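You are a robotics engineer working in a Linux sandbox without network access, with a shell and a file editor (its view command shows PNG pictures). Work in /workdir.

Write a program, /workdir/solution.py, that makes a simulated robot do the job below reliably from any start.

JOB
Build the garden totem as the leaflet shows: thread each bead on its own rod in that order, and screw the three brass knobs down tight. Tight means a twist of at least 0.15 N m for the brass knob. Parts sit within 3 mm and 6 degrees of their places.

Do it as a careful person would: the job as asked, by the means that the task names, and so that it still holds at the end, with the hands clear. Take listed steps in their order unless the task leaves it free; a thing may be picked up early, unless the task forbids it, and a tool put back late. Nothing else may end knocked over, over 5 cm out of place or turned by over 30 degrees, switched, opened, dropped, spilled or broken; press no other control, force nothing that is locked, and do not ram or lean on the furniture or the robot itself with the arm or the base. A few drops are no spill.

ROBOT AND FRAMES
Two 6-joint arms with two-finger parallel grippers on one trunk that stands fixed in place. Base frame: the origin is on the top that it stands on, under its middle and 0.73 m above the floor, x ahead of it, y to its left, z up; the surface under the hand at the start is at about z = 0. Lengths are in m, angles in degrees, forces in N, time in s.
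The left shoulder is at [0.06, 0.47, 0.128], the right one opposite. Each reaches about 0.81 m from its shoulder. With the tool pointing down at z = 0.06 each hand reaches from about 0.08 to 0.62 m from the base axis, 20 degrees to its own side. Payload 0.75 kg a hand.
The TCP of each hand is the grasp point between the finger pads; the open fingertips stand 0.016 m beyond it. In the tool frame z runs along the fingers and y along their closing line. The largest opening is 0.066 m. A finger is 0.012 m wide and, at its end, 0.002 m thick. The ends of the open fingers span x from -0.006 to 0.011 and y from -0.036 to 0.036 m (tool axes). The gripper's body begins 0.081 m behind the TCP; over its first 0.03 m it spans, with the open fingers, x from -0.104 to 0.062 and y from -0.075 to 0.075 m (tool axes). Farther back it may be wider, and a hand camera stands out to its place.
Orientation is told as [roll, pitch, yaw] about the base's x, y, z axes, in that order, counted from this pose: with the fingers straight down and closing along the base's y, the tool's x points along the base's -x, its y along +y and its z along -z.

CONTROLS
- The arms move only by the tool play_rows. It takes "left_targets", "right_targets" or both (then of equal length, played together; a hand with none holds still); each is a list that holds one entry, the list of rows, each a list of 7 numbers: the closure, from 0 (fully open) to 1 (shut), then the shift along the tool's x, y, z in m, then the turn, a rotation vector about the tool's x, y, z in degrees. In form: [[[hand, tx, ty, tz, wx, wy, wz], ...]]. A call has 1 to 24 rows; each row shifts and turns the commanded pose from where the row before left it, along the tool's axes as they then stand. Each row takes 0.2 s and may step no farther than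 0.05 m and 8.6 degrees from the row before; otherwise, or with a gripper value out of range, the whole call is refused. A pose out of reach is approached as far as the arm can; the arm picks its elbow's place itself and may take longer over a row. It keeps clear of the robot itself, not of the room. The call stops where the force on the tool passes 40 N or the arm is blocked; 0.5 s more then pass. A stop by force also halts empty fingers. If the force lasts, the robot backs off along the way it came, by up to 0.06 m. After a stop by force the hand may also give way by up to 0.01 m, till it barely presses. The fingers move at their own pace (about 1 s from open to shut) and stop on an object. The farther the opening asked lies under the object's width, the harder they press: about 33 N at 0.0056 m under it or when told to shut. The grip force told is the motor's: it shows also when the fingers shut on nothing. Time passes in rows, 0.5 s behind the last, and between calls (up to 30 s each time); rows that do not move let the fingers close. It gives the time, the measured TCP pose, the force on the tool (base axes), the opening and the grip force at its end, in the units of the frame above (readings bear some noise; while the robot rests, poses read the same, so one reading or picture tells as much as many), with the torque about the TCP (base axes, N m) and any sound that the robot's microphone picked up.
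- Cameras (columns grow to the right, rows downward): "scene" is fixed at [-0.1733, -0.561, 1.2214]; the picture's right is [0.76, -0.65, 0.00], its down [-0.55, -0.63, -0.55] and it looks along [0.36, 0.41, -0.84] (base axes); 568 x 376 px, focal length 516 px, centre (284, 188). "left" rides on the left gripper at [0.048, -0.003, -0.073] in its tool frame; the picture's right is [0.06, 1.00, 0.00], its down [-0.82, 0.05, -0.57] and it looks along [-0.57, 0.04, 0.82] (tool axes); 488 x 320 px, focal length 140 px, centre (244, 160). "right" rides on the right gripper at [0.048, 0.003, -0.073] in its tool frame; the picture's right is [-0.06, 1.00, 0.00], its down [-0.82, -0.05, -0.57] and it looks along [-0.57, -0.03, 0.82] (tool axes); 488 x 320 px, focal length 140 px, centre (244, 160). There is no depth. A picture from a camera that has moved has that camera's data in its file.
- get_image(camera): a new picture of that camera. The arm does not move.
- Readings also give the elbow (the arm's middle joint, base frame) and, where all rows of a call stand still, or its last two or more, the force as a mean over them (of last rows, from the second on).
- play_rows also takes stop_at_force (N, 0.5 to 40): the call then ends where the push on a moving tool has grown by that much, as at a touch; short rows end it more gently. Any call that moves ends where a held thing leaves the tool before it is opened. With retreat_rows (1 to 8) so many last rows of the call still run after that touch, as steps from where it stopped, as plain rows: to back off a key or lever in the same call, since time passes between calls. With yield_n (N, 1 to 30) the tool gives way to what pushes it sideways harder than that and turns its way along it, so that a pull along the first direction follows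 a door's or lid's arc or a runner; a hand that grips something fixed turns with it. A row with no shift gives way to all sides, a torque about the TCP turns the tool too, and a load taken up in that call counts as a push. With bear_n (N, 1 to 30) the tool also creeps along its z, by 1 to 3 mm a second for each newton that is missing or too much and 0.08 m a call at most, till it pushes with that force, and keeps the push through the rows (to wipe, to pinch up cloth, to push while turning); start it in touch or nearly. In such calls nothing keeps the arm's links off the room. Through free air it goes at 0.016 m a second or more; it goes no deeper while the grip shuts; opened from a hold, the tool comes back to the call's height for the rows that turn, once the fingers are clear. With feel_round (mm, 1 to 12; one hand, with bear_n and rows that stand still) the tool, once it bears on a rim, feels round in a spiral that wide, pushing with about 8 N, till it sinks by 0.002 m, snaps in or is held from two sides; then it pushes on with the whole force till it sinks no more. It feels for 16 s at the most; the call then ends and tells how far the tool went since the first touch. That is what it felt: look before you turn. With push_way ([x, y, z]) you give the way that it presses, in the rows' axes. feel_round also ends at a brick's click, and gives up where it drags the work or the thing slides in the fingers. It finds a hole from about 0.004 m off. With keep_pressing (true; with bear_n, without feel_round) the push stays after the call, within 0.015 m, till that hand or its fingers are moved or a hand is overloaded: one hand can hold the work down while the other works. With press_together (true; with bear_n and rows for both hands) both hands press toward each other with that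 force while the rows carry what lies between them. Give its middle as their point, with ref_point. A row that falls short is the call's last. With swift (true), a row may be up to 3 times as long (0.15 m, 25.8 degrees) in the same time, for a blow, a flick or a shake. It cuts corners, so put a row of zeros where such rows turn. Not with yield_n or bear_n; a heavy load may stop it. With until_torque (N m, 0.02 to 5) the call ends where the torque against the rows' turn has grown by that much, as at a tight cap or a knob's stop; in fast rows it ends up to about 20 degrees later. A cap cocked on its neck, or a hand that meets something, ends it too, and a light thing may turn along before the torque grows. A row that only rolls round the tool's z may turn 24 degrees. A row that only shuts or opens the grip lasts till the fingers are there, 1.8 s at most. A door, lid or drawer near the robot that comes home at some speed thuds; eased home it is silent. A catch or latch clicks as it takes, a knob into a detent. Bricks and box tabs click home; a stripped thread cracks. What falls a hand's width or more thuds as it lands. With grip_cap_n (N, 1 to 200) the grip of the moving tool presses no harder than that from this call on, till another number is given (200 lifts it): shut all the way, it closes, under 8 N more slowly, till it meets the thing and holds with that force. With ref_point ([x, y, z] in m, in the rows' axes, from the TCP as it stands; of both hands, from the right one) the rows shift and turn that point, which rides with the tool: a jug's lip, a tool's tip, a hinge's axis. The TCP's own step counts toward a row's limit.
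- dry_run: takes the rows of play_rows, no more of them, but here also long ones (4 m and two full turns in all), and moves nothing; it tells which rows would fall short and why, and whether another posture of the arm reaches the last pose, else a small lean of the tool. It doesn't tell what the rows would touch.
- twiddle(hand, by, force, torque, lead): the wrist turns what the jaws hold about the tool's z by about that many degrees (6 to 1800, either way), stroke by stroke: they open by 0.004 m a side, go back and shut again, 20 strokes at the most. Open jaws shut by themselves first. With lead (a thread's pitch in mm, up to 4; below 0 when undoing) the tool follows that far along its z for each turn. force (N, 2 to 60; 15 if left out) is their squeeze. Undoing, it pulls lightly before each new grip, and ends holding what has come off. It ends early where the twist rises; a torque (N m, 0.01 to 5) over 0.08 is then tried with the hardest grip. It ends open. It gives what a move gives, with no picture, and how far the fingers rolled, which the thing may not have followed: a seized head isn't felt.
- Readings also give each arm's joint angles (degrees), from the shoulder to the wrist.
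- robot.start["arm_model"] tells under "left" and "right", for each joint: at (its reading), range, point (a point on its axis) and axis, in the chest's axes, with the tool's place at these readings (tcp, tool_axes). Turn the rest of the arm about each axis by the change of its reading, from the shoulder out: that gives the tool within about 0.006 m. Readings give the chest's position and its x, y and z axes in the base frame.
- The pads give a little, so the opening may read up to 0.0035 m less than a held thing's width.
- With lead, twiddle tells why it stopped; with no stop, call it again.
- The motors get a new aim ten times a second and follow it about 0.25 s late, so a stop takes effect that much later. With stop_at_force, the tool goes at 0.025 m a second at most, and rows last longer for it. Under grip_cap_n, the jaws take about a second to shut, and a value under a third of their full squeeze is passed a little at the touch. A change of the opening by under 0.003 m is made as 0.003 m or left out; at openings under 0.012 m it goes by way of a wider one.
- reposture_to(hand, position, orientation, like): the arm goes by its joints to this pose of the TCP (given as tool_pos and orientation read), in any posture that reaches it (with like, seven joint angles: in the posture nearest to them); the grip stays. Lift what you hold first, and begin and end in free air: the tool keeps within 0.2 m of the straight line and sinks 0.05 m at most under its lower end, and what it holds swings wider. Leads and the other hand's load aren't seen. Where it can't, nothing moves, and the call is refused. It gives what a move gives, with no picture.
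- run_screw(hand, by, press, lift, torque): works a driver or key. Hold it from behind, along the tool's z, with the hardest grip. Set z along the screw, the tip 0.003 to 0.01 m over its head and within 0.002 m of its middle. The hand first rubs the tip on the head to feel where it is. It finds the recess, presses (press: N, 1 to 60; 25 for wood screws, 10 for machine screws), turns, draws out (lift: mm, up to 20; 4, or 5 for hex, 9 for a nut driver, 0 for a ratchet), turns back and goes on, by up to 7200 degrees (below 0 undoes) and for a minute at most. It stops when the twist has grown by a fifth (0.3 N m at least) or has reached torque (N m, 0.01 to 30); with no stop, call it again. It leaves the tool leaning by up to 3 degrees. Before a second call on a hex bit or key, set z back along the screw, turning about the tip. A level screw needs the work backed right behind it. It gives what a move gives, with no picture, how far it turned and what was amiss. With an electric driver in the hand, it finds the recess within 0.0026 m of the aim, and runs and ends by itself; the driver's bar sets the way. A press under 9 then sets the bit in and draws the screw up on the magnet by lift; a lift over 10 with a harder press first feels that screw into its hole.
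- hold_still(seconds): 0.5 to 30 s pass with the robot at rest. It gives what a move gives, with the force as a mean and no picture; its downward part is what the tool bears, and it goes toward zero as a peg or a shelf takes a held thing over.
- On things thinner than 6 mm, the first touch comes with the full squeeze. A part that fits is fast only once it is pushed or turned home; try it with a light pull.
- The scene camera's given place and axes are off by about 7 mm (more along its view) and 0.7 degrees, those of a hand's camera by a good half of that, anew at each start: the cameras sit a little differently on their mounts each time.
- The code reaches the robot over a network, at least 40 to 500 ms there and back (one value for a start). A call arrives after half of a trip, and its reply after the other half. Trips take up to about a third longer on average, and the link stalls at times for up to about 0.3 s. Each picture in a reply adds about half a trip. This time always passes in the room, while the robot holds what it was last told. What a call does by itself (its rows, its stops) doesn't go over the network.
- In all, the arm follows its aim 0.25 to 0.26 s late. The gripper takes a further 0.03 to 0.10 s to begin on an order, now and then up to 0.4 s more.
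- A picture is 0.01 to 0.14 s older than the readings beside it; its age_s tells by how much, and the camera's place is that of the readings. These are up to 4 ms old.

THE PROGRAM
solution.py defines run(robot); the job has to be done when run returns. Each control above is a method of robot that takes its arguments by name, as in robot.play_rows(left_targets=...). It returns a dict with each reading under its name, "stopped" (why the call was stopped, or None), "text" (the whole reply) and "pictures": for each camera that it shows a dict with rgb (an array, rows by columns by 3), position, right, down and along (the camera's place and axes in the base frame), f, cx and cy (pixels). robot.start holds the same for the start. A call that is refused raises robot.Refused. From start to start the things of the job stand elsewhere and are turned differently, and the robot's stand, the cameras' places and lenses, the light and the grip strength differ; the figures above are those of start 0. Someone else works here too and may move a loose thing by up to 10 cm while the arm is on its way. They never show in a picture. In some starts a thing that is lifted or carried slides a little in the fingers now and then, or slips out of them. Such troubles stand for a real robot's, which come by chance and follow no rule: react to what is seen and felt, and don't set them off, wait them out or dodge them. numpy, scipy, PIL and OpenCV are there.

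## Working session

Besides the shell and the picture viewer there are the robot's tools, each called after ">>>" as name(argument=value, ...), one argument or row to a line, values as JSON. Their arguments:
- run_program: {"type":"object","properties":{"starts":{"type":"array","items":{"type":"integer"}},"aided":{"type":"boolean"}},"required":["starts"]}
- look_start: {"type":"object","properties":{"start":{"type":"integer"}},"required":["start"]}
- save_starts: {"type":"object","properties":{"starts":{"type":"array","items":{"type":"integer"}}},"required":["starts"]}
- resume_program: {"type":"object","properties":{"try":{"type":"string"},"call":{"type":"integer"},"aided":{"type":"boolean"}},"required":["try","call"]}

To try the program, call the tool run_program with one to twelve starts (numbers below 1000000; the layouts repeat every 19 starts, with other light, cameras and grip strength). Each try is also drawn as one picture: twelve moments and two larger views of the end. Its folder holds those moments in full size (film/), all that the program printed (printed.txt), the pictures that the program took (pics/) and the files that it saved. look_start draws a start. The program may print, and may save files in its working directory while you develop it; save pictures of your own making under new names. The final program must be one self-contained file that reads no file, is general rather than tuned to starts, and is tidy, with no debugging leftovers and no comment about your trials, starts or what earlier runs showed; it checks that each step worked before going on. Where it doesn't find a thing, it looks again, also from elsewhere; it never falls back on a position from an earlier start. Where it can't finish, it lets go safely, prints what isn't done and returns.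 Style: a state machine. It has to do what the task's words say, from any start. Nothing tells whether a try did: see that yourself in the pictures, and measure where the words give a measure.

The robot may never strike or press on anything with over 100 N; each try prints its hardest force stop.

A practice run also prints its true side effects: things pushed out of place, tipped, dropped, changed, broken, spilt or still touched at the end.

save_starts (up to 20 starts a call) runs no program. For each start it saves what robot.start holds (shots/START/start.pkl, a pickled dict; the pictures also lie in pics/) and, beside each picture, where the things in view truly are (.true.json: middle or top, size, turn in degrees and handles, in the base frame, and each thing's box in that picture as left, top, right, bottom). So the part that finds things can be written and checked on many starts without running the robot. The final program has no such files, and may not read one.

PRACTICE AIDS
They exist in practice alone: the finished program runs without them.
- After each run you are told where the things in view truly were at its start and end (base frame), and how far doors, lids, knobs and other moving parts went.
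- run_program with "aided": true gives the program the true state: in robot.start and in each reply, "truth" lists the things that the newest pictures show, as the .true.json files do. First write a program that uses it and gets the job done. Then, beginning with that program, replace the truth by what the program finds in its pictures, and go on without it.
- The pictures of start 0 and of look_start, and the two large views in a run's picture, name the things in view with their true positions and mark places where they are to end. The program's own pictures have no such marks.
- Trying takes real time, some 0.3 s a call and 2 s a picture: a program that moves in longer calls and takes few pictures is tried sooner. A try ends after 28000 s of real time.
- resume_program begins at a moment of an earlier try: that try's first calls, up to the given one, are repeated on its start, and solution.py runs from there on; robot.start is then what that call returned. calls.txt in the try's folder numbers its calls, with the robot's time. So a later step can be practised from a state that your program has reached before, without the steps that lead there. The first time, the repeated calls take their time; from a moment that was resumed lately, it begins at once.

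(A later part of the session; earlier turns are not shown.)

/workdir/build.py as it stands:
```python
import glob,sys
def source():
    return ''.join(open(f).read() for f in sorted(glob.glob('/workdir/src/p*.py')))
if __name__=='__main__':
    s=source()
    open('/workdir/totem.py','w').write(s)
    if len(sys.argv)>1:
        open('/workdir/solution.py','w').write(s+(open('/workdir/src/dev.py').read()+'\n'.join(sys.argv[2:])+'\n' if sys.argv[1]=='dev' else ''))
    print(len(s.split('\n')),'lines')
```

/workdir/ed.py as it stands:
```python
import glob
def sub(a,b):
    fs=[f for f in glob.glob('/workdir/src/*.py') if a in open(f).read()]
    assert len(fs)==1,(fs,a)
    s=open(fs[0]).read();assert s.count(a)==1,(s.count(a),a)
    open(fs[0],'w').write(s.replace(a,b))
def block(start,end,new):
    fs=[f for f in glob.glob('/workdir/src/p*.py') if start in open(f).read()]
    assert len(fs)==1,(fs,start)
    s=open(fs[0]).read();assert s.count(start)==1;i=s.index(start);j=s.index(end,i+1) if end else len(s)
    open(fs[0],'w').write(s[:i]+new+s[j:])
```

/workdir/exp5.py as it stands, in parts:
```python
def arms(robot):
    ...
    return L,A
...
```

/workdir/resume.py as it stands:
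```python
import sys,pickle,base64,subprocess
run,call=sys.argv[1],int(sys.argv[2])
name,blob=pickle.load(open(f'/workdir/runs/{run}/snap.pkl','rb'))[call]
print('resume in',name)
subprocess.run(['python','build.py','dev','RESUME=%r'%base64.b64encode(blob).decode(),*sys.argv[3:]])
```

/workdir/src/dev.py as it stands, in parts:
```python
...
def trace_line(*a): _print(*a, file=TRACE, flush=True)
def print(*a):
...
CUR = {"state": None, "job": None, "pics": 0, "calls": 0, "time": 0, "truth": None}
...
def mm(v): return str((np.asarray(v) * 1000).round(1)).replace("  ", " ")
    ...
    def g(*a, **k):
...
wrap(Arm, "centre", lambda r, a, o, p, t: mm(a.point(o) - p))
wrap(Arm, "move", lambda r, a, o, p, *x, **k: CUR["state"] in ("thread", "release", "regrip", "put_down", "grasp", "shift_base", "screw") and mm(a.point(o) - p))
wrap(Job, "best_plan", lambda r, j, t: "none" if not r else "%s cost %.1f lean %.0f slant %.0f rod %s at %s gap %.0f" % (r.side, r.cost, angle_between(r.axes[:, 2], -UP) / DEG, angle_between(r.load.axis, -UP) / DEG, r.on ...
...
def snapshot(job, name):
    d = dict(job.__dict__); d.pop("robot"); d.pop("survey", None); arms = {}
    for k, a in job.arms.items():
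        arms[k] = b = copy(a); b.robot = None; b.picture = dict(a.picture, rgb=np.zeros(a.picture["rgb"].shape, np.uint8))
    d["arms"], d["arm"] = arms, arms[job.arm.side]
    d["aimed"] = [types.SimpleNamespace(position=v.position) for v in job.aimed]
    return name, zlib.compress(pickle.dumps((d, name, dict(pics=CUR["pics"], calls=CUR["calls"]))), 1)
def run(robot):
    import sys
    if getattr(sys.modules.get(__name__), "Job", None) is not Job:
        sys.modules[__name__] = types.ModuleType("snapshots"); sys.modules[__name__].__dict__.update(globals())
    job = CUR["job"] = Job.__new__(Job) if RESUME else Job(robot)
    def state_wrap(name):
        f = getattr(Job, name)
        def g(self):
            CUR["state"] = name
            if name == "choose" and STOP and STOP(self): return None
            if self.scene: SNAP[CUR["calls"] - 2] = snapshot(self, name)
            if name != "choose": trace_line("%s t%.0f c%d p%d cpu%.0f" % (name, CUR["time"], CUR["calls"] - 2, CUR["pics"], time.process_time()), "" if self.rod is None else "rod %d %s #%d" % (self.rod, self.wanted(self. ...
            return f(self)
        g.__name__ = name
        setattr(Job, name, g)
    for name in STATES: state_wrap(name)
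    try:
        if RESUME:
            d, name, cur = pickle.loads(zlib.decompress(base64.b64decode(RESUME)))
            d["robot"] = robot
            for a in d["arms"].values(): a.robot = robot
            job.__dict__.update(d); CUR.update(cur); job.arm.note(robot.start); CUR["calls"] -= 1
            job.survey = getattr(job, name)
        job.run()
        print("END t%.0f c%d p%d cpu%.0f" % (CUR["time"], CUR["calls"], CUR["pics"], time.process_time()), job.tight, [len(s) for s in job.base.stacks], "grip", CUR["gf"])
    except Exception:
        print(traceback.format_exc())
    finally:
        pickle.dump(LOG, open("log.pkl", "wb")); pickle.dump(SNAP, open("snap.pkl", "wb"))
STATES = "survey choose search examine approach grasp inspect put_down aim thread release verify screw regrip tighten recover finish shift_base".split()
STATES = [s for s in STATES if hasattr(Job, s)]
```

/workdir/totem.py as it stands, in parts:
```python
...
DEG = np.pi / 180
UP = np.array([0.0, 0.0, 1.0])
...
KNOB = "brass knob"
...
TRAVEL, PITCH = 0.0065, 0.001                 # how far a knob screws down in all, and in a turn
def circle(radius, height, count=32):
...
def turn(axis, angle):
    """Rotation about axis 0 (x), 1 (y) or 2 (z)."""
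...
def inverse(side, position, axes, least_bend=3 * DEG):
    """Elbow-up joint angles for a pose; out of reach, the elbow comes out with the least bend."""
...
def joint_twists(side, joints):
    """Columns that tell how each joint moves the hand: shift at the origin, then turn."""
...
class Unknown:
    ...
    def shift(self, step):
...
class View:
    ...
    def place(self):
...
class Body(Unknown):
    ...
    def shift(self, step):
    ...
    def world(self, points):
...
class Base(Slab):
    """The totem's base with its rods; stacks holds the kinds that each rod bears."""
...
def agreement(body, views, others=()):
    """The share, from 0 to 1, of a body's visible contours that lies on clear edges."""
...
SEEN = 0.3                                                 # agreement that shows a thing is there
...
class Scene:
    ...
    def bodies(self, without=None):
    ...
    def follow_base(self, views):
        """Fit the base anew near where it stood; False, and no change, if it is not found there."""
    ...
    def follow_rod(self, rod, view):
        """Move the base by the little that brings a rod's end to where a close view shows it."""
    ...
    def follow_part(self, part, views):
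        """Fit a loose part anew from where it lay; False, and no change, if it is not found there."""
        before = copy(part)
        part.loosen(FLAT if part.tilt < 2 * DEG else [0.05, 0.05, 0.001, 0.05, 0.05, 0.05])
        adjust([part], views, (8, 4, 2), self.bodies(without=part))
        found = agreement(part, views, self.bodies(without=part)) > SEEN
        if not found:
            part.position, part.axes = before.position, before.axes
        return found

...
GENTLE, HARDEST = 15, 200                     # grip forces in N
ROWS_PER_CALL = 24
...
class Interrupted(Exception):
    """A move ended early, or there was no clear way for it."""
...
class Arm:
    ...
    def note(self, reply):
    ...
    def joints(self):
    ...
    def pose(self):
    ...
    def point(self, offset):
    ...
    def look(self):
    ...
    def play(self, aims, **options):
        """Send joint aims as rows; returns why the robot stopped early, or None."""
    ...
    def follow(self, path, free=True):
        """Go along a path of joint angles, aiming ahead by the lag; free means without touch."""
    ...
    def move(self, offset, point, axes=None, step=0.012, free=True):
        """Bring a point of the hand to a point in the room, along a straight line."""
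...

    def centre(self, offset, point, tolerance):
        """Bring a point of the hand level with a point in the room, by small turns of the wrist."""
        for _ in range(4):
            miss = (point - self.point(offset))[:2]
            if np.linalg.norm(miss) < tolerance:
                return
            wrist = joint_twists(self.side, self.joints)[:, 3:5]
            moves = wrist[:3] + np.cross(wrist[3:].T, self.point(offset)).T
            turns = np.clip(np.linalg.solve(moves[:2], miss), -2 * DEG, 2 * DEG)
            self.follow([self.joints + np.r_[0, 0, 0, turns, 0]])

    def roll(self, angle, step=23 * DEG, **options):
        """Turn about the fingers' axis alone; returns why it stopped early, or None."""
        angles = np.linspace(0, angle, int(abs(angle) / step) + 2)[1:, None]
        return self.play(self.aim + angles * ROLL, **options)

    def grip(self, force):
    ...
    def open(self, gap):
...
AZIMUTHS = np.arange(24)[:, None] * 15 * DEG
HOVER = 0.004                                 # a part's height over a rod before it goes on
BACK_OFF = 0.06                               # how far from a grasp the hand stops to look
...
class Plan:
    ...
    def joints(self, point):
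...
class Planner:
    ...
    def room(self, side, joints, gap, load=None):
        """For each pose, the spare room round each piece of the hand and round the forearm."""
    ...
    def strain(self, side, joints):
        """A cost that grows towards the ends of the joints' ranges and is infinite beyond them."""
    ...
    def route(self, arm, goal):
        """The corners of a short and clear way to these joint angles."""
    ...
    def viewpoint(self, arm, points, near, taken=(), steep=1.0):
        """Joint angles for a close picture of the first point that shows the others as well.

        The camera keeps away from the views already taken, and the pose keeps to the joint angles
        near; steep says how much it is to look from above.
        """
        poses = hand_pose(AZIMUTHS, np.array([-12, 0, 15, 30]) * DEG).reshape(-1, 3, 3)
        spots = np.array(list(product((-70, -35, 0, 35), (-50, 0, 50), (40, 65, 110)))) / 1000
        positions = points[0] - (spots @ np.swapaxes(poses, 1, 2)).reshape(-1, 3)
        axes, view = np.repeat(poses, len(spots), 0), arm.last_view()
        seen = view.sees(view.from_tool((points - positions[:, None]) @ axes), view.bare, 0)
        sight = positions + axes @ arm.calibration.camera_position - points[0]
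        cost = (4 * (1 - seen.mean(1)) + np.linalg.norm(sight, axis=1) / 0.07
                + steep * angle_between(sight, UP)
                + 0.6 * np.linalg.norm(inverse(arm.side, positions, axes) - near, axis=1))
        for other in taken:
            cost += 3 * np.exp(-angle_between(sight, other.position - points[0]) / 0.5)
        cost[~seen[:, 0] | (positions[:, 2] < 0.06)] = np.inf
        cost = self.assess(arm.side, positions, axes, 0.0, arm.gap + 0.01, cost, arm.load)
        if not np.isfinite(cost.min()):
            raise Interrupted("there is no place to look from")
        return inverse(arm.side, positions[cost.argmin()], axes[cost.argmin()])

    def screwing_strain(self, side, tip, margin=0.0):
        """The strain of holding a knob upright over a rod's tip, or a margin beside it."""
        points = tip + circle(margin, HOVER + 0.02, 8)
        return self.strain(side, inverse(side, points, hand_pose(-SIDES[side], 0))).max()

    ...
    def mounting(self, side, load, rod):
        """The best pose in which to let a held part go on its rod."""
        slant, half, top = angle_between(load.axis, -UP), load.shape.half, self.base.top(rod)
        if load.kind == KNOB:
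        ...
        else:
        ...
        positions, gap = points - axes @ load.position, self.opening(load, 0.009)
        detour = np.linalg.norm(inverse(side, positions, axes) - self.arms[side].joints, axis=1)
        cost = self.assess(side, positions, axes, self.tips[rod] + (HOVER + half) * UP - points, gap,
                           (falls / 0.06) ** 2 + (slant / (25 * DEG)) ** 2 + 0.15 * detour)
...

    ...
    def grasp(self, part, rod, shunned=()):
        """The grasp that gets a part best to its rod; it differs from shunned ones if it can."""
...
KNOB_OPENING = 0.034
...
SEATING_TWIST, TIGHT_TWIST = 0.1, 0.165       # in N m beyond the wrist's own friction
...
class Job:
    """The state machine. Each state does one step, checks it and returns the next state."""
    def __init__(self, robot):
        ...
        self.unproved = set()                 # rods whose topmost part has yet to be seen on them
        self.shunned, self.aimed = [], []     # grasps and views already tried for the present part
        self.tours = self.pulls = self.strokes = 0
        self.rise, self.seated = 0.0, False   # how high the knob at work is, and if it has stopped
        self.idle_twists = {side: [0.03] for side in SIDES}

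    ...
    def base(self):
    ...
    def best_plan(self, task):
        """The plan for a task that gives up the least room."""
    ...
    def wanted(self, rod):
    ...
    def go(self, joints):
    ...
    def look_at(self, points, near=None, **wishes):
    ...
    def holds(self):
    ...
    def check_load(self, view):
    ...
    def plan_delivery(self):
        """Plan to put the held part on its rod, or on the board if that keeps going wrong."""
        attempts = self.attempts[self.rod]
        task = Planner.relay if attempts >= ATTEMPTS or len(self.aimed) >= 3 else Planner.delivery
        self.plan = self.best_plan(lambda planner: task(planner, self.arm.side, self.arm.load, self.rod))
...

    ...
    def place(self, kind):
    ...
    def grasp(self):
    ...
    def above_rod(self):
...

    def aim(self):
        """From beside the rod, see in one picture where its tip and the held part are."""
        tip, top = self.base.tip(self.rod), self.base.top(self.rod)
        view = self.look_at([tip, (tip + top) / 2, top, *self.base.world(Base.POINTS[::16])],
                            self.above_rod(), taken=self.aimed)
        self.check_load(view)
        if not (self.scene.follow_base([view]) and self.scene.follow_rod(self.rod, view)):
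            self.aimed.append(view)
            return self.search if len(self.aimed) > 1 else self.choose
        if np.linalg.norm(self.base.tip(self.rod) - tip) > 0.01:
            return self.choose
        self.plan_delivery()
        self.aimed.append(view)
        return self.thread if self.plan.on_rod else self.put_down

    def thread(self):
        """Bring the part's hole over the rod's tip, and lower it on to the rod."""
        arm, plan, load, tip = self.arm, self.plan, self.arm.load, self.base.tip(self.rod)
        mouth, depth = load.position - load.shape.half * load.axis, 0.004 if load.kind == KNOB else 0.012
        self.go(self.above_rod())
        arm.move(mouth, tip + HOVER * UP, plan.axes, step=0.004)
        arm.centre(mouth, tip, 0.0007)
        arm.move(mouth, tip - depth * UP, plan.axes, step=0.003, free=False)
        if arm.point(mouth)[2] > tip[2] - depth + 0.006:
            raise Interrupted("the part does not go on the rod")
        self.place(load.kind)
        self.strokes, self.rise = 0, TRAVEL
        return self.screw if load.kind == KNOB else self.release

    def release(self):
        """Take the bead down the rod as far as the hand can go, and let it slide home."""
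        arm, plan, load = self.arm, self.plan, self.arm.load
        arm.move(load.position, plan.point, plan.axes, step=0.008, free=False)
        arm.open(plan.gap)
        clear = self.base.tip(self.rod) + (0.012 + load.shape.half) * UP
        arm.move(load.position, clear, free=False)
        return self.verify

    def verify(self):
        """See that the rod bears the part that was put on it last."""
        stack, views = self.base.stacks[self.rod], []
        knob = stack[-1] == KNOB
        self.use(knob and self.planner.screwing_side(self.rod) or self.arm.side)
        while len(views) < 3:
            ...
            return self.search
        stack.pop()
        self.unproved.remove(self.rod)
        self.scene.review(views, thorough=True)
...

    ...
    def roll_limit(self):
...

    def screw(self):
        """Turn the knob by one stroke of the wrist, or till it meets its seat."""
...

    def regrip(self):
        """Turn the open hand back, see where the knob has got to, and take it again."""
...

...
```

```bash
cd /workdir && cp -r src src_old3 && python - <<'EOF'
from ed import *
block('    def centre(self, offset, point, tolerance):','    def roll(self','''    def wrist_turns(self, offset, shift):
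        """The small turns of the wrist's joints that shift a point of the hand sideways."""
        wrist = joint_twists(self.side, self.joints)[:, 3:5]
        moves = wrist[:3] + np.cross(wrist[3:].T, self.point(offset)).T
        return np.r_[0, 0, 0, np.clip(np.linalg.solve(moves[:2], shift[:2]), -2 * DEG, 2 * DEG), 0]

    def centre(self, offset, point, tolerance):
        """Bring a point of the hand level with a point in the room."""
        for _ in range(4):
            miss = point - self.point(offset)
            if np.linalg.norm(miss[:2]) < tolerance:
                return
            self.follow([self.joints + self.wrist_turns(offset, miss)])

    def wiggle(self, offset, radius):
        """Stir a point of the hand round in a spiral, out and in again, while it presses on."""
        shares = np.linspace(0, 1, ROWS_PER_CALL)
        spiral = radius * np.sin(np.pi * shares)[:, None] * turn(2, 6 * np.pi * shares)[..., 0]
        self.play([self.aim + self.wrist_turns(offset, shift) for shift in spiral])

''')
sub('''        detour = np.linalg.norm(inverse(side, positions, axes) - self.arms[side].joints, axis=1)
''','''        joints = inverse(side, positions, axes)
        detour = np.linalg.norm(joints - self.arms[side].joints, axis=1)
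        if load.kind == KNOB:                 # the wrist is wound back for a long first stroke
            detour = 7 * abs(joints[:, 5] + 140 * DEG)
''')
sub('product((-70, -35, 0, 35), (-50, 0, 50), (40, 65, 110))','product((-70, -35, 0, 30, 45), (-50, 0, 50), (40, 65, 110))')
sub('self.above_rod(), taken=self.aimed)','self.above_rod(), taken=self.aimed, steep=2.5)')
sub('''        stack, views = self.base.stacks[self.rod], []
        knob = stack[-1] == KNOB
''','''        knob, views = KNOB in self.base.stacks[self.rod], []
''')
sub('        stack.pop()\n','        self.base.stacks[self.rod].pop()\n')
sub('found = agreement(part, views, self.bodies(without=part)) > SEEN\n','found = agreement(part, views, self.bodies(without=part)) > 0.7 * SEEN\n')
EOF
cat > x2.txt <<'EOF'
def experiment(self):
    arm = self.arm
    for dx, dy, method in TRIALS:
        self.aimed = []
        self.plan_delivery()
        _aim(self)
        plan, load, tip = self.plan, arm.load, self.base.tip(self.rod)
        mouth = load.position - load.shape.half * load.axis
        off = plan.axes @ np.array([dx, dy, 0]) / 1000
        z = lambda: mm(((arm.point(mouth) - tip) @ plan.axes) * [1, 1, -1])
        self.go(self.above_rod())
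        arm.move(mouth, tip + off + HOVER * UP, plan.axes, step=0.004)
        arm.centre(mouth, tip + off, 0.0005)
        out = ["%s %s %s" % (dx, dy, method), "load", mm(load.position), "hover", z()]
        if method == "feel":
            arm.move(mouth, tip + off - 0.002 * UP, plan.axes, step=0.003, free=False)
            out += ["down", z()]
            r = arm.note(self.robot.play_rows(**{arm.side + "_targets": [[[1, 0, 0, 0, 0, 0, 0]] * 3]}, bear_n=5, feel_round=4))
            trace_line(r["text"][:600]); arm.aim, arm.aim_known = arm.reading, False
        else:
            arm.move(mouth, tip + off - 0.008 * UP, plan.axes, step=0.003, free=False)
            out += ["down", z()]
            if method == "wiggle": arm.wiggle(mouth, 0.003)
        out += ["after", z()]
        arm.look()
        t = [t for t in CUR["truth"] if abs(t["centre"][0] - 0.357) < 0.015 and t["centre"][2] > 0.135]
        out += [str([(x["name"][:3], x["centre"]) for x in t])]
        start = arm.reading[5]
        arm.roll(280 * DEG, 13 * DEG)
        out += ["turned", z()]
        before = arm.point(mouth)
        arm.shift(0.012 * UP, step=0.003, free=False)
        rise = (arm.point(mouth) - before)[2]
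        out += ["PULL %.1f" % (rise * 1000)]
        if rise < 0.006:
            arm.move(mouth, before, step=0.003, free=False)
            arm.roll(-160 * DEG - arm.reading[5], 13 * DEG)
            arm.shift(0.012 * UP, step=0.003, free=False)
            out += ["undone", z()]
        print(*out)
        if arm.point(mouth)[2] < tip[2] + 0.002 or not self.holds():
            print("stuck", arm.gap); return None
        arm.move(mouth, tip + 0.02 * UP, step=0.004, free=False)
    return None
_aim = Job.aim
Job.aim = experiment
EOF
python resume.py 031_start39 425 "$(cat x2.txt)" 'TRIALS=[(0,0,"none"),(0,0,"wiggle"),(1.5,0,"none"),(-1.5,0,"none"),(0,1.5,"none"),(0,-1.5,"none"),(2,0,"wiggle"),(-2,0,"wiggle"),(0,2,"wiggle"),(0,-2,"wiggle"),(3,0,"feel"),(0,3,"feel")]'
```

```text
2000 lines
resume in aim
```

>>> resume_program(
  try="031_start39",
  call=425,
  aided=true,
)

```text
start 39: the program ran to its end; ended at 1134 s after 60 calls; force stops 0; side effects: totem knob is still touched; totem knob does not stay where it was left; picture: runs/032_start39/film.png
truly, at the start (base frame, m): totem base middle [0.28, 0.02, 0.1], turned -177.0 degrees; disc bead middle [0.35, 0.349, 0.021], turned 90.0 degrees; round bead middle [0.193, -0.301, 0.014], turned 153.0 degrees; tapered bead middle [0.282, -0.254, 0.024], turned -164.0 degrees; disc bead middle [0.473, 0.241, 0.021], turned 32.0 degrees; barrel bead middle [0.26, 0.185, 0.025], turned 90.0 degrees; barrel bead middle [0.245, 0.25, 0.025], turned 136.0 degrees; disc bead middle [0.442, -0.114, 0.021], turned 94.0 degrees; round bead middle [0.277, -0.144, 0.026], turned 175.0 degrees; tapered bead middle [0.26, 0.349, 0.024], turned 90.0 degrees; disc bead middle [0.461, -0.285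, 0.021], turned 54.0 degrees; round bead middle [0.294, -0.079, 0.026], turned 115.0 degrees; round bead middle [0.306, 0.264, 0.026], turned -157.0 degrees; disc bead middle [0.431, 0.402, 0.018], turned 46.0 degrees; tapered bead middle [0.354, -0.386, 0.013], turned -167.0 degrees; barrel bead middle [0.35, -0.319, 0.025], turned 90.0 degrees
truly, at the end (base frame, m): totem base middle [0.278, 0.021, 0.1], turned -174.0 degrees; disc bead middle [0.358, 0.029, 0.05], turned 57.0 degrees; round bead middle [0.359, 0.029, 0.073], turned 78.0 degrees; tapered bead middle [0.357, 0.029, 0.098], turned -114.0 degrees; disc bead middle [0.357, 0.029, 0.118], turned -19.0 degrees; barrel bead middle [0.357, 0.029, 0.14], turned 93.0 degrees; barrel bead middle [0.279, 0.021, 0.054], turned 129.0 degrees; disc bead middle [0.278, 0.021, 0.075], turned 105.0 degrees; round bead middle [0.277, 0.021, 0.098], turned 177.0 degrees; tapered bead middle [0.278, 0.021, 0.123], turned 69.0 degrees; disc bead middle [0.277, 0.021, 0.143], turned 93.0 degrees; round bead middle [0.277, 0.021, 0.166], turned 91.0 degrees; round bead middle [0.199, 0.014, 0.054], turned -158.0 degrees; disc bead middle [0.198, 0.013, 0.076], turned 11.0 degrees; tapered bead middle [0.198, 0.012, 0.096], turned 64.0 degrees; barrel bead middle [0.197, 0.013, 0.121], turned -175.0 degrees
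t1019 p104 0 0 none load [-1.1 0.1 7.1] hover [-0.3 -0.1 1.8] down [-0.7 -0.4 -4.8] after [-0.7 -0.4 -4.8] [('bar', [0.358, 0.025, 0.14])] turned [-1.6 0.5 -4.6] PULL 1.0 undone [-0.7 1.4 7.9]
t1060 p106 0 0 wiggle load [-0.8 -0.  8.4] hover [-0.1 -0.2 3.8] down [-0.3 -0.2 -4.6] after [-1.  0.9 -3.9] [('bar', [0.358, 0.027, 0.14])] turned [-1.5 0.7 -4.2] PULL 1.8 undone [-0.8 3.  6.2]
t1097 p108 1.5 0 none load [-0.6 -0.1 8.1] hover [2.2 0.3 6.1] down [ 1.  1.1 -1.9] after [ 1.  1.1 -1.9] [('bar', [0.357, 0.027, 0.14])] turned [-0.3 0.5 -3.6] PULL 0.1 undone [0.3 1.2 7.2]
t1134 p110 -1.5 0 none load [-0.1 -0.  7.6] hover [-2.2 1.5 9.7] down [-0.1 0.3 -4.7] after [-0.1 0.3 -4.7] [('bar', [0.357, 0.028, 0.14])] turned [ 0.3  0.2 -10. ] PULL 0.5 undone [-0.9 0.5 1.4]
t1134 p110 stuck 0.0241
t1134 p110 END t1134 c487 p110 cpu3 set() [5, 6, 5] grip 16.9
```

```bash
cd /workdir && cat runs/032_start39/trace.txt | cut -c1-140 | grep -v "best_plan" | tail -32; tail -30 runs/032_start39/calls.txt | cut -c1-200
```

```text
aim t985 c425 p102 cpu1 rod 0 brass knob #1
     fit_load 0.79 [-1.1 0.1 7.1] tilt 0 (was [-0.6 0.  6.5] 0) gap 24.5
     follow_base True 0.48 [-0.9 -1.7 -0.5] [ 0.2 -1.   0.1]
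     follow_rod True 0.32 [-0.2 0.1 0. ] tip [351.3 20.7 163.2]
     centre [0.1 0.2 1.8]
0 0 none load [-1.1 0.1 7.1] hover [-0.3 -0.1 1.8] down [-0.7 -0.4 -4.8] after [-0.7 -0.4 -4.8] [('bar', [0.358, 0.025, 0.14])] turned [-1.6
     fit_load 0.75 [-0.8 -0.  8.4] tilt 0 (was [-1.1 0.1 7.1] 0) gap 24.1
     follow_base True 0.46 [-0.2 0.6 -0.6] [ 0.2 -0.9  0.4]
     follow_rod True 0.40 [0.4 0.5 0. ] tip [351.6 22.4 163. ]
     centre [0.2 0. 3.8]
0 0 wiggle load [-0.8 -0.  8.4] hover [-0.1 -0.2 3.8] down [-0.3 -0.2 -4.6] after [-1.  0.9 -3.9] [('bar', [0.358, 0.027, 0.14])] turned [-1
     fit_load 0.70 [-0.6 -0.1 8.1] tilt 0 (was [-0.8 -0.  8.4] 0) gap 24.1
     follow_base True 0.49 [-0.6 0. -0.4] [ 0.2 -0.9  0.6]
     follow_rod True 0.39 [-0.1 0.5 0. ] tip [351.  23.8 163.2]
     centre [-0.5 -0.6 6.1]
1.5 0 none load [-0.6 -0.1 8.1] hover [2.2 0.3 6.1] down [ 1.  1.1 -1.9] after [ 1.  1.1 -1.9] [('bar', [0.357, 0.027, 0.14])] turned [-0.3 
     fit_load 0.78 [-0.1 -0.  7.6] tilt 0 (was [-0.6 -0.1 8.1] 0) gap 24.1
     follow_base True 0.48 [-0.2 -0. -0.2] [ 0.2 -0.8  0.3]
     follow_rod True 0.32 [0.4 0.6 0. ] tip [351.3 24.6 163.3]
     centre [-1.4 1.  9.7]
-1.5 0 none load [-0.1 -0.  7.6] hover [-2.2 1.5 9.7] down [-0.1 0.3 -4.7] after [-0.1 0.3 -4.7] [('bar', [0.357, 0.028, 0.14])] turned [ 0.
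stuck 0.0241
END t1134 c487 p110 cpu3 set() [5, 6, 5] grip 16.9
456 1065.4 s get_image
457 1067.6 s play_rows
458 1070.0 s play_rows
459 1071.4 s play_rows
460 1072.8 s play_rows
461 1074.2 s play_rows
462 1075.5 s play_rows
463 1078.5 s play_rows
464 1078.8 s get_image
465 1084.3 s play_rows
466 1087.1 s play_rows
467 1088.7 s play_rows
468 1094.3 s play_rows
469 1097.0 s play_rows
470 1099.6 s play_rows
471 1102.2 s play_rows
472 1102.5 s get_image
473 1104.6 s play_rows
474 1107.0 s play_rows
475 1108.3 s play_rows
476 1109.7 s play_rows
477 1111.1 s play_rows
478 1112.4 s play_rows
479 1115.8 s play_rows
480 1116.0 s get_image
481 1121.3 s play_rows
482 1124.2 s play_rows
483 1125.8 s play_rows
484 1131.4 s play_rows
485 1134.2 s play_rows
```

View /workdir/runs/032_start39/film.png

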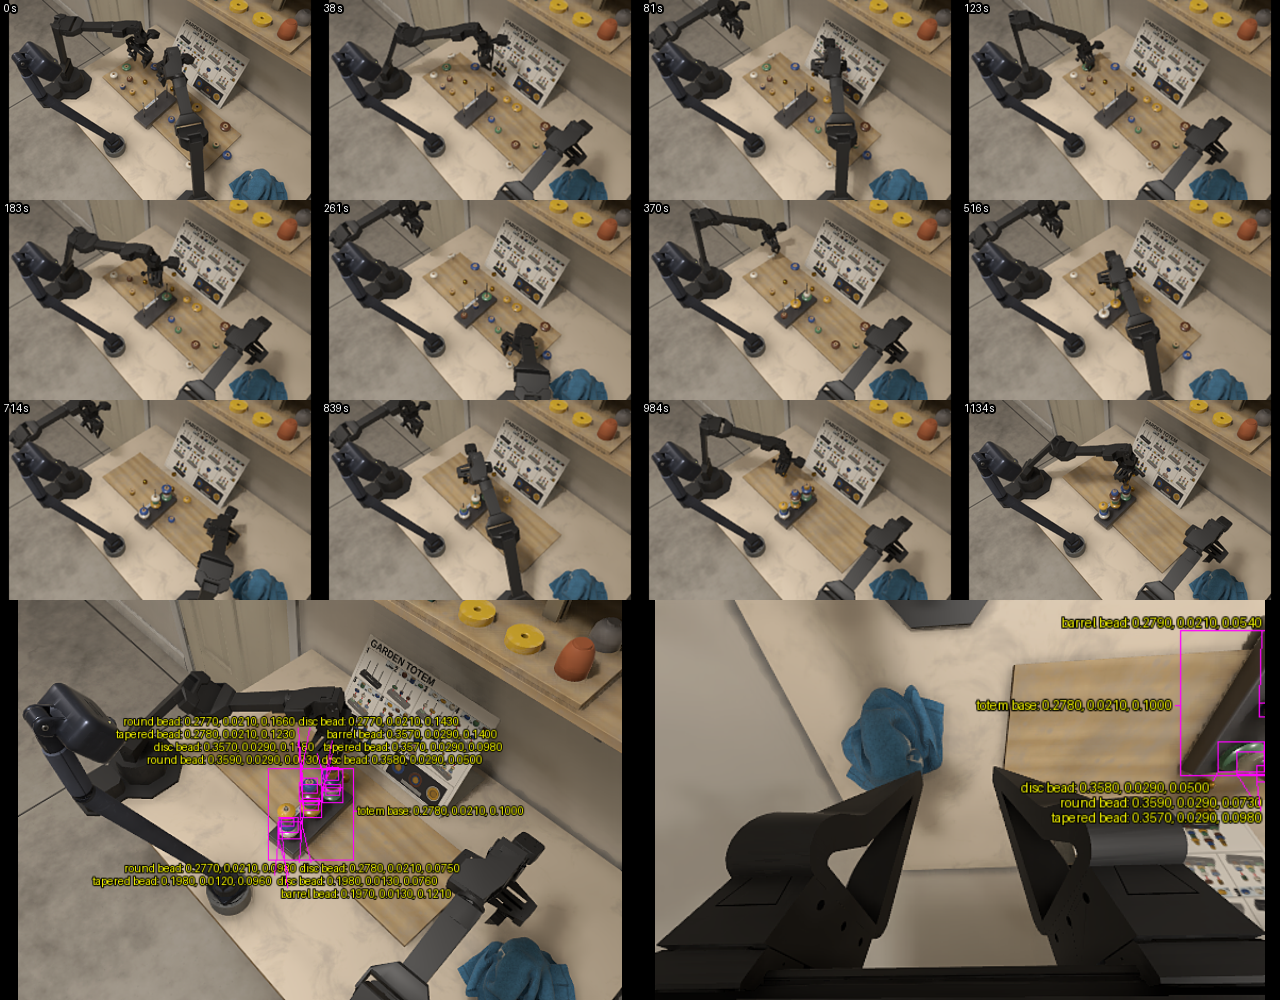

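```bash
cd /workdir && sed -i 's/if arm.point(mouth)\[2\] < tip\[2\] + 0.002 or not self.holds():/if arm.point(mouth)[2] < tip[2] - 0.003 or not self.holds():/; s/arm.centre(mouth, tip + off, 0.0005)/arm.centre(mouth, tip + off, 0.0007)/' x2.txt && python resume.py 031_start39 425 "$(cat x2.txt)" 'TRIALS=[(2.5,0,"wiggle"),(-2.5,0,"wiggle"),(0,2.5,"wiggle"),(0,-2.5,"wiggle"),(3,0,"none"),(0,3,"none"),(3.5,0,"wiggle"),(3,0,"feel"),(0,3,"feel")]'
```

```text
2000 lines
resume in aim
```

>>> resume_program(
  try="031_start39",
  call=425,
)

```text
start 39: the program ran to its end; ended at 1006 s after 8 calls; force stops 0; side effects: totem knob is still touched; picture: runs/033_start39/film.png
truly, at the start (base frame, m): totem base middle [0.28, 0.02, 0.1], turned -177.0 degrees; disc bead middle [0.35, 0.349, 0.021], turned 90.0 degrees; round bead middle [0.193, -0.301, 0.014], turned 153.0 degrees; tapered bead middle [0.282, -0.254, 0.024], turned -164.0 degrees; disc bead middle [0.473, 0.241, 0.021], turned 32.0 degrees; barrel bead middle [0.26, 0.185, 0.025], turned 90.0 degrees; barrel bead middle [0.245, 0.25, 0.025], turned 136.0 degrees; disc bead middle [0.442, -0.114, 0.021], turned 94.0 degrees; round bead middle [0.277, -0.144, 0.026], turned 175.0 degrees; tapered bead middle [0.26, 0.349, 0.024], turned 90.0 degrees; disc bead middle [0.461, -0.285, 0.021], turned 54.0 degrees; round bead middle [0.294, -0.079, 0.026], turned 115.0 degrees; round bead middle [0.306, 0.264, 0.026], turned -157.0 degrees; disc bead middle [0.431, 0.402, 0.018], turned 46.0 degrees; tapered bead middle [0.354, -0.386, 0.013], turned -167.0 degrees; barrel bead middle [0.35, -0.319, 0.025], turned 90.0 degrees
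truly, at the end (base frame, m): totem base middle [0.279, 0.019, 0.1], turned -176.0 degrees; disc bead middle [0.359, 0.025, 0.05], turned 55.0 degrees; round bead middle [0.36, 0.025, 0.073], turned 76.0 degrees; tapered bead middle [0.359, 0.025, 0.098], turned -116.0 degrees; disc bead middle [0.358, 0.025, 0.118], turned -21.0 degrees; barrel bead middle [0.358, 0.025, 0.14], turned 92.0 degrees; barrel bead middle [0.28, 0.019, 0.054], turned 127.0 degrees; disc bead middle [0.279, 0.019, 0.075], turned 103.0 degrees; round bead middle [0.278, 0.019, 0.098], turned 175.0 degrees; tapered bead middle [0.279, 0.019, 0.123], turned 68.0 degrees; disc bead middle [0.278, 0.019, 0.143], turned 92.0 degrees; round bead middle [0.278, 0.019, 0.166], turned 90.0 degrees; round bead middle [0.2, 0.014, 0.054], turned -159.0 degrees; disc bead middle [0.199, 0.013, 0.076], turned 10.0 degrees; tapered bead middle [0.199, 0.013, 0.096], turned 63.0 degrees; barrel bead middle [0.198, 0.013, 0.121], turned -176.0 degrees
t1005 p104 Traceback (most recent call last):
  File "solution.py", line 2100, in run
    job.run()
    ~~~~~~~^^
  File "solution.py", line 1602, in run
    state = state()
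  File "solution.py", line 2089, in g
    return f(self)
  File "solution.py", line 2134, in experiment
    t = [t for t in CUR["truth"] if abs(t["centre"][0] - 0.357) < 0.015 and t["centre"][2] > 0.135]
                    ~~~^^^^^^^^^
TypeError: 'NoneType' object is not iterable
```

```bash
cd /workdir && grep -v 'arm.look()\|CUR\["truth"\]\|x\["name"\]' x2.txt > x3.txt && python resume.py 031_start39 425 "$(cat x3.txt)" 'TRIALS=[(2.5,0,"wiggle"),(-2.5,0,"wiggle"),(0,2.5,"wiggle"),(0,-2.5,"wiggle"),(3,0,"none"),(0,3,"none"),(3.5,0,"wiggle"),(3,0,"feel"),(0,3,"feel")]'
```

```text
2000 lines
resume in aim
```

>>> resume_program(
  try="031_start39",
  call=425,
)

```text
start 39: the program ran to its end; ended at 1355 s after 117 calls; force stops 0; side effects: totem knob is still touched; picture: runs/034_start39/film.png
truly, at the start (base frame, m): totem base middle [0.28, 0.02, 0.1], turned -177.0 degrees; disc bead middle [0.35, 0.349, 0.021], turned 90.0 degrees; round bead middle [0.193, -0.301, 0.014], turned 153.0 degrees; tapered bead middle [0.282, -0.254, 0.024], turned -164.0 degrees; disc bead middle [0.473, 0.241, 0.021], turned 32.0 degrees; barrel bead middle [0.26, 0.185, 0.025], turned 90.0 degrees; barrel bead middle [0.245, 0.25, 0.025], turned 136.0 degrees; disc bead middle [0.442, -0.114, 0.021], turned 94.0 degrees; round bead middle [0.277, -0.144, 0.026], turned 175.0 degrees; tapered bead middle [0.26, 0.349, 0.024], turned 90.0 degrees; disc bead middle [0.461, -0.285, 0.021], turned 54.0 degrees; round bead middle [0.294, -0.079, 0.026], turned 115.0 degrees; round bead middle [0.306, 0.264, 0.026], turned -157.0 degrees; disc bead middle [0.431, 0.402, 0.018], turned 46.0 degrees; tapered bead middle [0.354, -0.386, 0.013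], turned -167.0 degrees; barrel bead middle [0.35, -0.319, 0.025], turned 90.0 degrees
truly, at the end (base frame, m): totem base middle [0.282, 0.016, 0.1], turned -179.0 degrees; disc bead middle [0.362, 0.018, 0.05], turned 53.0 degrees; round bead middle [0.363, 0.018, 0.073], turned 74.0 degrees; tapered bead middle [0.362, 0.018, 0.098], turned -117.0 degrees; disc bead middle [0.362, 0.018, 0.118], turned -25.0 degrees; barrel bead middle [0.362, 0.017, 0.14], turned -168.0 degrees; barrel bead middle [0.283, 0.016, 0.054], turned 124.0 degrees; disc bead middle [0.282, 0.016, 0.075], turned 100.0 degrees; round bead middle [0.282, 0.016, 0.098], turned 172.0 degrees; tapered bead middle [0.282, 0.016, 0.123], turned 66.0 degrees; disc bead middle [0.281, 0.016, 0.143], turned 89.0 degrees; round bead middle [0.281, 0.016, 0.166], turned 89.0 degrees; disc bead middle [0.202, 0.014, 0.076], turned 7.0 degrees; tapered bead middle [0.202, 0.014, 0.096], turned 60.0 degrees; barrel bead middle [0.202, 0.014, 0.121], turned -179.0 degrees; tapered bead middle [0.202, 0.014, 0.145], turned -82.0 degrees
t1014 p103 2.5 0 wiggle load [-1.1 0.  7. ] hover [2.1 0.2 1.9] down [ 2.  0.2 -1.9] after [ 2.5 0.8 -0.3] turned [3.4 2.1 0.9] PULL 11.0
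t1054 p104 -2.5 0 wiggle load [-1.1 0.  7.1] hover [-3.  0.1 3. ] down [-3.1 -0.1 -0.9] after [-2.6 2.1 -0.8] turned [-1.3 2.9 0.7] PULL 9.5
t1098 p105 0 2.5 wiggle load [-0.7 0.  6.6] hover [-0.4 3.4 4.1] down [-0.4 3.2 -0.7] after [-0.5 3.2 -0.5] turned [-0.6 4.4 0.4] PULL 10.5
t1141 p106 0 -2.5 wiggle load [-0.8 -0.1 6.8] hover [-0.1 -2.5 3.1] down [-0.1 -1.9 -2.1] after [-0.8 -2.3 1.3] turned [-0.5 -1.8 1.3] PULL 8.2
t1174 p107 3 0 none load [-0.7 -0.  6.5] hover [2.4 0.1 1.2] down [ 2. -0.1 -1.4] after [ 2. -0.1 -1.4] turned [ 2.4 1.3 -0.8] PULL 9.7
t1211 p108 0 3 none load [-0.8 0.  6.7] hover [-0.1 2.3 3.1] down [-0.2 2.6 -1.6] after [-0.2 2.6 -1.6] turned [1. 5.5 1.3] PULL 9.2
t1254 p109 3.5 0 wiggle load [-0.8 -0.  6.7] hover [ 4.4 -0.2 -4.5] down [ 3.2 0.2 -5.4] after [ 2.  0.8 -3.8] turned [2.4 2.2 0.3] PULL 6.3
t1287 p110     ! 1286.8 [] stopped in row 3 (left hand): it sank and bears again, or is held from two sides; the commanded pose is now th
t1294 p110 3 0 feel load [-4.4 0.2 8.9] hover [ 2.9 -0.1 3.9] down [ 3.9 0.5 -6.5] after [ 4.4  0.2 -14.2] turned [ 10.3  4. -13.7] PULL 20.3
t1352 p111 0 3 feel load [-0.4 -0.2 -4.8] hover [-0.5 3.8 3.5] down [ 1.  2.6 -0.8] after [ 4.4 4.7 -2.1] turned [ 5. 13.9 -1.3] PULL 14.9
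t1354 p111 END t1354 c544 p111 cpu5 set() [5, 6, 5] grip 16.8
```

```bash
cd /workdir && grep -A8 "sank" runs/034_start39/trace.txt | cut -c1-260 | head -14; sed -i 's/^    arm = self.arm$/    arm = self.arm; arm.grip(HARDEST)/; s/arm.wiggle(mouth, 0.003)/arm.wiggle(mouth, 0.005)/; s/trace_line(r\["text"\]\[:600\])/print([l[:200] for l in r["text"].split("\\n") if not l.startswith(("left_", "right_", "time", "chest"))])/' x3.txt && python resume.py 031_start39 425 "$(cat x3.txt)" 'TRIALS=[(3,0,"feel"),(0,3,"feel"),(0,0,"feel"),(-3,0,"feel"),(0,-3,"feel"),(2.5,0,"wiggle"),(0,2.5,"wiggle"),(-2,0,"wiggle")]'
```

```text
    ! 1286.8 [] stopped in row 3 (left hand): it sank and bears again, or is held from two sides; the commanded pose is now th
time: 1286.8
left_tool_pos: [0.3497, 0.0268, 0.1685]
left_orientation: [1.3, -0.2, -15.8]
left_wrist_force: [1.6, -2.9, 4.0]
left_mean force: [0.31, -1.48, 6.27]
left_torque: [0.07, -0.03, 0.04]
left_finger_gap: 0.0241
left_gripper_force: 15.6
2000 lines
resume in aim
```

>>> resume_program(
  try="031_start39",
  call=425,
)

```text
start 39: the program ran to its end; ended at 1169 s after 51 calls; force stops 0; side effects: totem knob is still touched; picture: runs/035_start39/film.png
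truly, at the start (base frame, m): totem base middle [0.28, 0.02, 0.1], turned -177.0 degrees; disc bead middle [0.35, 0.349, 0.021], turned 90.0 degrees; round bead middle [0.193, -0.301, 0.014], turned 153.0 degrees; tapered bead middle [0.282, -0.254, 0.024], turned -164.0 degrees; disc bead middle [0.473, 0.241, 0.021], turned 32.0 degrees; barrel bead middle [0.26, 0.185, 0.025], turned 90.0 degrees; barrel bead middle [0.245, 0.25, 0.025], turned 136.0 degrees; disc bead middle [0.442, -0.114, 0.021], turned 94.0 degrees; round bead middle [0.277, -0.144, 0.026], turned 175.0 degrees; tapered bead middle [0.26, 0.349, 0.024], turned 90.0 degrees; disc bead middle [0.461, -0.285, 0.021], turned 54.0 degrees; round bead middle [0.294, -0.079, 0.026], turned 115.0 degrees; round bead middle [0.306, 0.264, 0.026], turned -157.0 degrees; disc bead middle [0.431, 0.402, 0.018], turned 46.0 degrees; tapered bead middle [0.354, -0.386, 0.013], turned -167.0 degrees; barrel bead middle [0.35, -0.319, 0.025], turned 90.0 degrees
truly, at the end (base frame, m): totem base middle [0.288, 0.034, 0.1], turned -165.0 degrees; disc bead middle [0.365, 0.055, 0.05], turned 66.0 degrees; round bead middle [0.366, 0.055, 0.073], turned 87.0 degrees; tapered bead middle [0.365, 0.056, 0.098], turned -104.0 degrees; disc bead middle [0.365, 0.056, 0.118], turned 20.0 degrees; barrel bead middle [0.365, 0.056, 0.14], turned 12.0 degrees; disc bead middle [0.288, 0.034, 0.075], turned 114.0 degrees; round bead middle [0.287, 0.034, 0.098], turned -174.0 degrees; tapered bead middle [0.288, 0.035, 0.123], turned 79.0 degrees; disc bead middle [0.287, 0.034, 0.143], turned 103.0 degrees; round bead middle [0.286, 0.034, 0.166], turned 102.0 degrees; disc bead middle [0.21, 0.013, 0.077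], turned 21.0 degrees; tapered bead middle [0.21, 0.013, 0.097], turned 74.0 degrees; barrel bead middle [0.21, 0.013, 0.121], turned -166.0 degrees; tapered bead middle [0.209, 0.013, 0.146], turned -69.0 degrees; brass knob middle [0.519, 0.13, 0.012], turned -110.0 degrees
t1024 p103     ! 1023.6 [] stopped in row 3 (left hand): it sank and bears again, or is held from two sides; the commanded pose is now th
t1024 p103 ["left joints allow a turn about the tool's z of: [300.0, -40.0]", 'the left tool went since the first touch: [0.0023, 0.0039, -0.005]', 'stopped in row 3 (left hand): it sank and bears again, or is held from two sides; the commanded pose is now the measured one']
t1042 p103 3 0 feel load [-1.2 -0.1 7.2] hover [ 4.6 -1.1 2.4] down [ 2.5 1. -0.1] after [-1. -0.2 -6. ] turned [-2.1 -0.2 -7. ] PULL 4.7 undone [ 2.2 -5.5 21.9]
t1072 p104     ! 1071.8 [] stopped in row 3 (left hand): it sank and bears again, or is held from two sides; the commanded pose is now th
t1072 p104 ["left joints allow a turn about the tool's z of: [300.0, -40.0]", 'the left tool went since the first touch: [0.0018, -0.0012, -0.006]', 'stopped in row 3 (left hand): it sank and bears again, or is held from two sides; the commanded pose is now the measured one']
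t1080 p104 0 3 feel load [-1.3 0.1 6. ] hover [-0.2 3.  4.2] down [ 0.8 4.1 -0.1] after [ 1.5 1.7 -7.5] turned [ 4.4 4.5 -4.6] PULL 22.1
t1117 p105     ! 1117.0 [] stopped in row 3 (left hand): it sank and bears again, or is held from two sides; the commanded pose is now th
t1117 p105 ["left joints allow a turn about the tool's z of: [300.0, -40.0]", 'the left tool went since the first touch: [-0.0003, 0.0015, -0.0024]', 'stopped in row 3 (left hand): it sank and bears again, or is held from two sides; the commanded pose is now the measured one']
t1125 p105 0 0 feel load [-1.6 -0.1 1.2] hover [-0.2 -0.  4.9] down [ 0.2 0.6 -1.2] after [-1.3 1.1 -5. ] turned [-0.9 0.9 -5.7] PULL 6.1
t1160 p106     ! 1160.5 [] stopped in row 3 (left hand): it sank and bears again, or is held from two sides; the commanded pose is now th
t1160 p106 ["left joints allow a turn about the tool's z of: [300.0, -40.0]", 'the left tool went since the first touch: [0.0019, -0.003, -0.0066]', 'stopped in row 3 (left hand): it sank and bears again, or is held from two sides; the commanded pose is now the measured one']
t1168 p106 -3 0 feel load [-2.1 0.1 5.4] hover [-2.4 0.2 4.2] down [-2.5 0.8 -1.4] after [ 1.2 -2.8 -44.7] turned [ 10.6  6. -44.1] PULL 16.3
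t1168 p106 stuck 0.0238
t1168 p106 END t1168 c478 p106 cpu3 set() [5, 6, 5] grip 32.2
```

```bash
cd /workdir && python - <<'EOF'
from ed import *
block('    def wrist_turns(self, offset, shift):','    def roll(self','''    def centre(self, offset, point, tolerance):
        """Bring a point of the hand level with a point in the room, by small turns of the wrist."""
        for _ in range(4):
            miss = (point - self.point(offset))[:2]
            if np.linalg.norm(miss) < tolerance:
                return
            wrist = joint_twists(self.side, self.joints)[:, 3:5]
            moves = wrist[:3] + np.cross(wrist[3:].T, self.point(offset)).T
            turns = np.clip(np.linalg.solve(moves[:2], miss), -2 * DEG, 2 * DEG)
            self.follow([self.joints + np.r_[0, 0, 0, turns, 0]])

''')
sub('HOVER = 0.004 ','HOVER = 0.006 ')
sub('circle(margin, HOVER + 0.02, 8)','circle(margin, 0.024, 8)')
sub('        self.tours = self.pulls = self.strokes = 0\n','        self.tours = self.pulls = self.tries = self.strokes = 0\n')
sub("self.shunned, self.aimed = [], []     # grasps and views already tried for the present part","self.shunned, self.blind = [], []     # grasps and views that failed for the present part")
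sub("or len(self.aimed) >= 3 else","or self.tries >= 3 else")
sub("        self.aimed = []\n","        self.tries, self.blind = 0, []\n")
block('    def aim(self):','    def release(self):','''    def aim(self):
        """From above the rod, see in one picture where its tip and the held part are."""
        tip, top = self.base.tip(self.rod), self.base.top(self.rod)
        view = self.look_at([tip, (tip + top) / 2, top, *self.base.world(Base.POINTS[::16])],
                            self.above_rod(), taken=self.blind, steep=2.5)
        self.check_load(view)
        if not (self.scene.follow_base([view]) and self.scene.follow_rod(self.rod, view)):
            self.blind.append(view)
            return self.search if len(self.blind) > 1 else self.choose
        if np.linalg.norm(self.base.tip(self.rod) - tip) > 0.01:
            return self.choose
        self.plan_delivery()
        return self.thread if self.plan.on_rod else self.put_down

    def thread(self):
        """Bring the part's hole over the rod's tip, and lower it on to the rod."""
        arm, plan, load, tip = self.arm, self.plan, self.arm.load, self.base.tip(self.rod)
        mouth = load.position - load.shape.half * load.axis
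        self.tries += 1
        self.go(self.above_rod())
        arm.move(mouth, tip + HOVER * UP, plan.axes, step=0.004)
        arm.centre(mouth, tip, 0.0007)
        if load.kind == KNOB:
            arm.move(mouth, tip - 0.008 * UP, plan.axes, step=0.003, free=False)
            return self.catch_thread
        for depth in (0.012, 0.022):          # a bead that sticks in its hole's bevel needs more
            arm.move(mouth, tip - depth * UP, plan.axes, step=0.003, free=False)
            sunk = tip[2] - arm.point(mouth)[2]
            if sunk > 0.007:
                self.place(load.kind)
                return self.release
            if sunk < 0.002:
                break
        raise Interrupted("the bead does not go on the rod")

''')
block('    def screw(self):','    def regrip(self):','''    def catch_thread(self):
        """Turn the knob on to the thread, and try it with a light pull before letting it go."""
        arm = self.arm
        stroke = self.roll_limit() - arm.reading[5]
        arm.grip(HARDEST)
        arm.roll(stroke, 13 * DEG)
        height = arm.pose[0][2]
        arm.shift(0.012 * UP, step=0.003, free=False)
        if arm.pose[0][2] > height + 0.004 and self.holds():
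            arm.roll(-stroke)
            raise Interrupted("the knob has not caught the thread")
        self.place(KNOB)
        self.strokes, self.rise, self.seated = 0, TRAVEL - PITCH * stroke / (2 * np.pi), False
        arm.open(KNOB_OPENING)
        return self.regrip

    def screw(self):
        """Turn the knob by one stroke of the wrist, or till it meets its seat."""
        arm, start = self.arm, self.arm.reading[5]
        stopped = arm.roll(self.roll_limit() - start, 13 * DEG, until_torque=SEATING_TWIST)
        self.idle_twists[arm.side] += [] if stopped else [arm.twist]
        self.rise = max(self.rise - PITCH * (arm.reading[5] - start) / (2 * np.pi), 0.0)
        self.seated = stopped and self.rise < TRAVEL / 2
        arm.open(KNOB_OPENING)
        return self.regrip

''')
sub('    d["aimed"] = [types.SimpleNamespace(position=v.position) for v in job.aimed]','    d["blind"] = [types.SimpleNamespace(position=v.position) for v in job.blind]')
sub('            job.__dict__.update(d);','            job.tries, job.blind = 0, []; job.__dict__.update(d);')
sub('verify screw regrip','verify catch_thread screw regrip')
sub('"shift_base", "screw") and','"shift_base", "catch_thread") and')
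sub('"" if self.rod is None else "rod %d %s #%d" % (self.rod, self.wanted(self.rod)','"" if self.rod is None else "rod %d %s #%d" % (self.rod, self.base.stacks[self.rod][-1] if self.rod in self.unproved else self.wanted(self.rod)')
EOF
python build.py && cat > e4.py <<'EOF'
from rp import *
import zlib,types
np.set_printoptions(precision=1,suppress=True)
sys.modules['solution']=sys.modules['snapshots']=T
class U(pickle.Unpickler):
    def find_class(s,m,n):
        return getattr(T,n) if hasattr(T,n) and isinstance(getattr(T,n),type) and not m.startswith(('numpy','collections','types')) else super().find_class(m,n)
import io
def snap(run,call):
    name,blob=pickle.load(open(f'/workdir/runs/{run}/snap.pkl','rb'))[call]
    d,name,cur=U(io.BytesIO(zlib.decompress(blob))).load()
    j=Job.__new__(Job);j.tries=0;j.blind=[];j.__dict__.update(d);return j
if __name__=='__main__':
    j=snap('031_start45',150)
    P=j.planner;a=j.arm
    print(a.side,a.joints/DEG,a.pose[0]*1000,a.gap,P.room(a.side,a.joints[None],a.gap)*1000,P.strain(a.side,a.joints))
    plan=j.best_plan(lambda p:p.grasp(j.part,j.rod,j.shunned));g=plan.joints(plan.point+plan.way_out)
    print(g/DEG,P.room(a.side,g[None],a.gap)*1000)
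    try: print(np.array(P.route(a,g))/DEG)
    except Interrupted as e: print(e)
    print([t*1000 for t in P.tips])
EOF
python e4.py
```

```text
2009 lines
left [-71.4  48.1  38.4   3.7 105.3  19. ] [238.2 -20.7 107.7] 0.0391 [[ 48.2  52.2  58.6  70.9  98.1 129.9  93.5 127.1 121.7 124.   15.9  12.    9.2   6.7  12.   20.3  16.2   2.9  24.3  50.   73.9]] 0.0859146994344821
[-43.5   1.9 114.7   0.1  63.4  21. ] [[ 62.7  67.7  75.7  90.6 112.1 123.7 117.6 134.7 133.6 184.7  36.7  41.4  49.   55.   55.   54.   53.   53.   52.   50.  180.1]]
there is no clear way
[array([366. ,  40.2, 162.4]), array([287.4,  25.8, 190.8]), array([208.7,  11.1, 169. ])]
```

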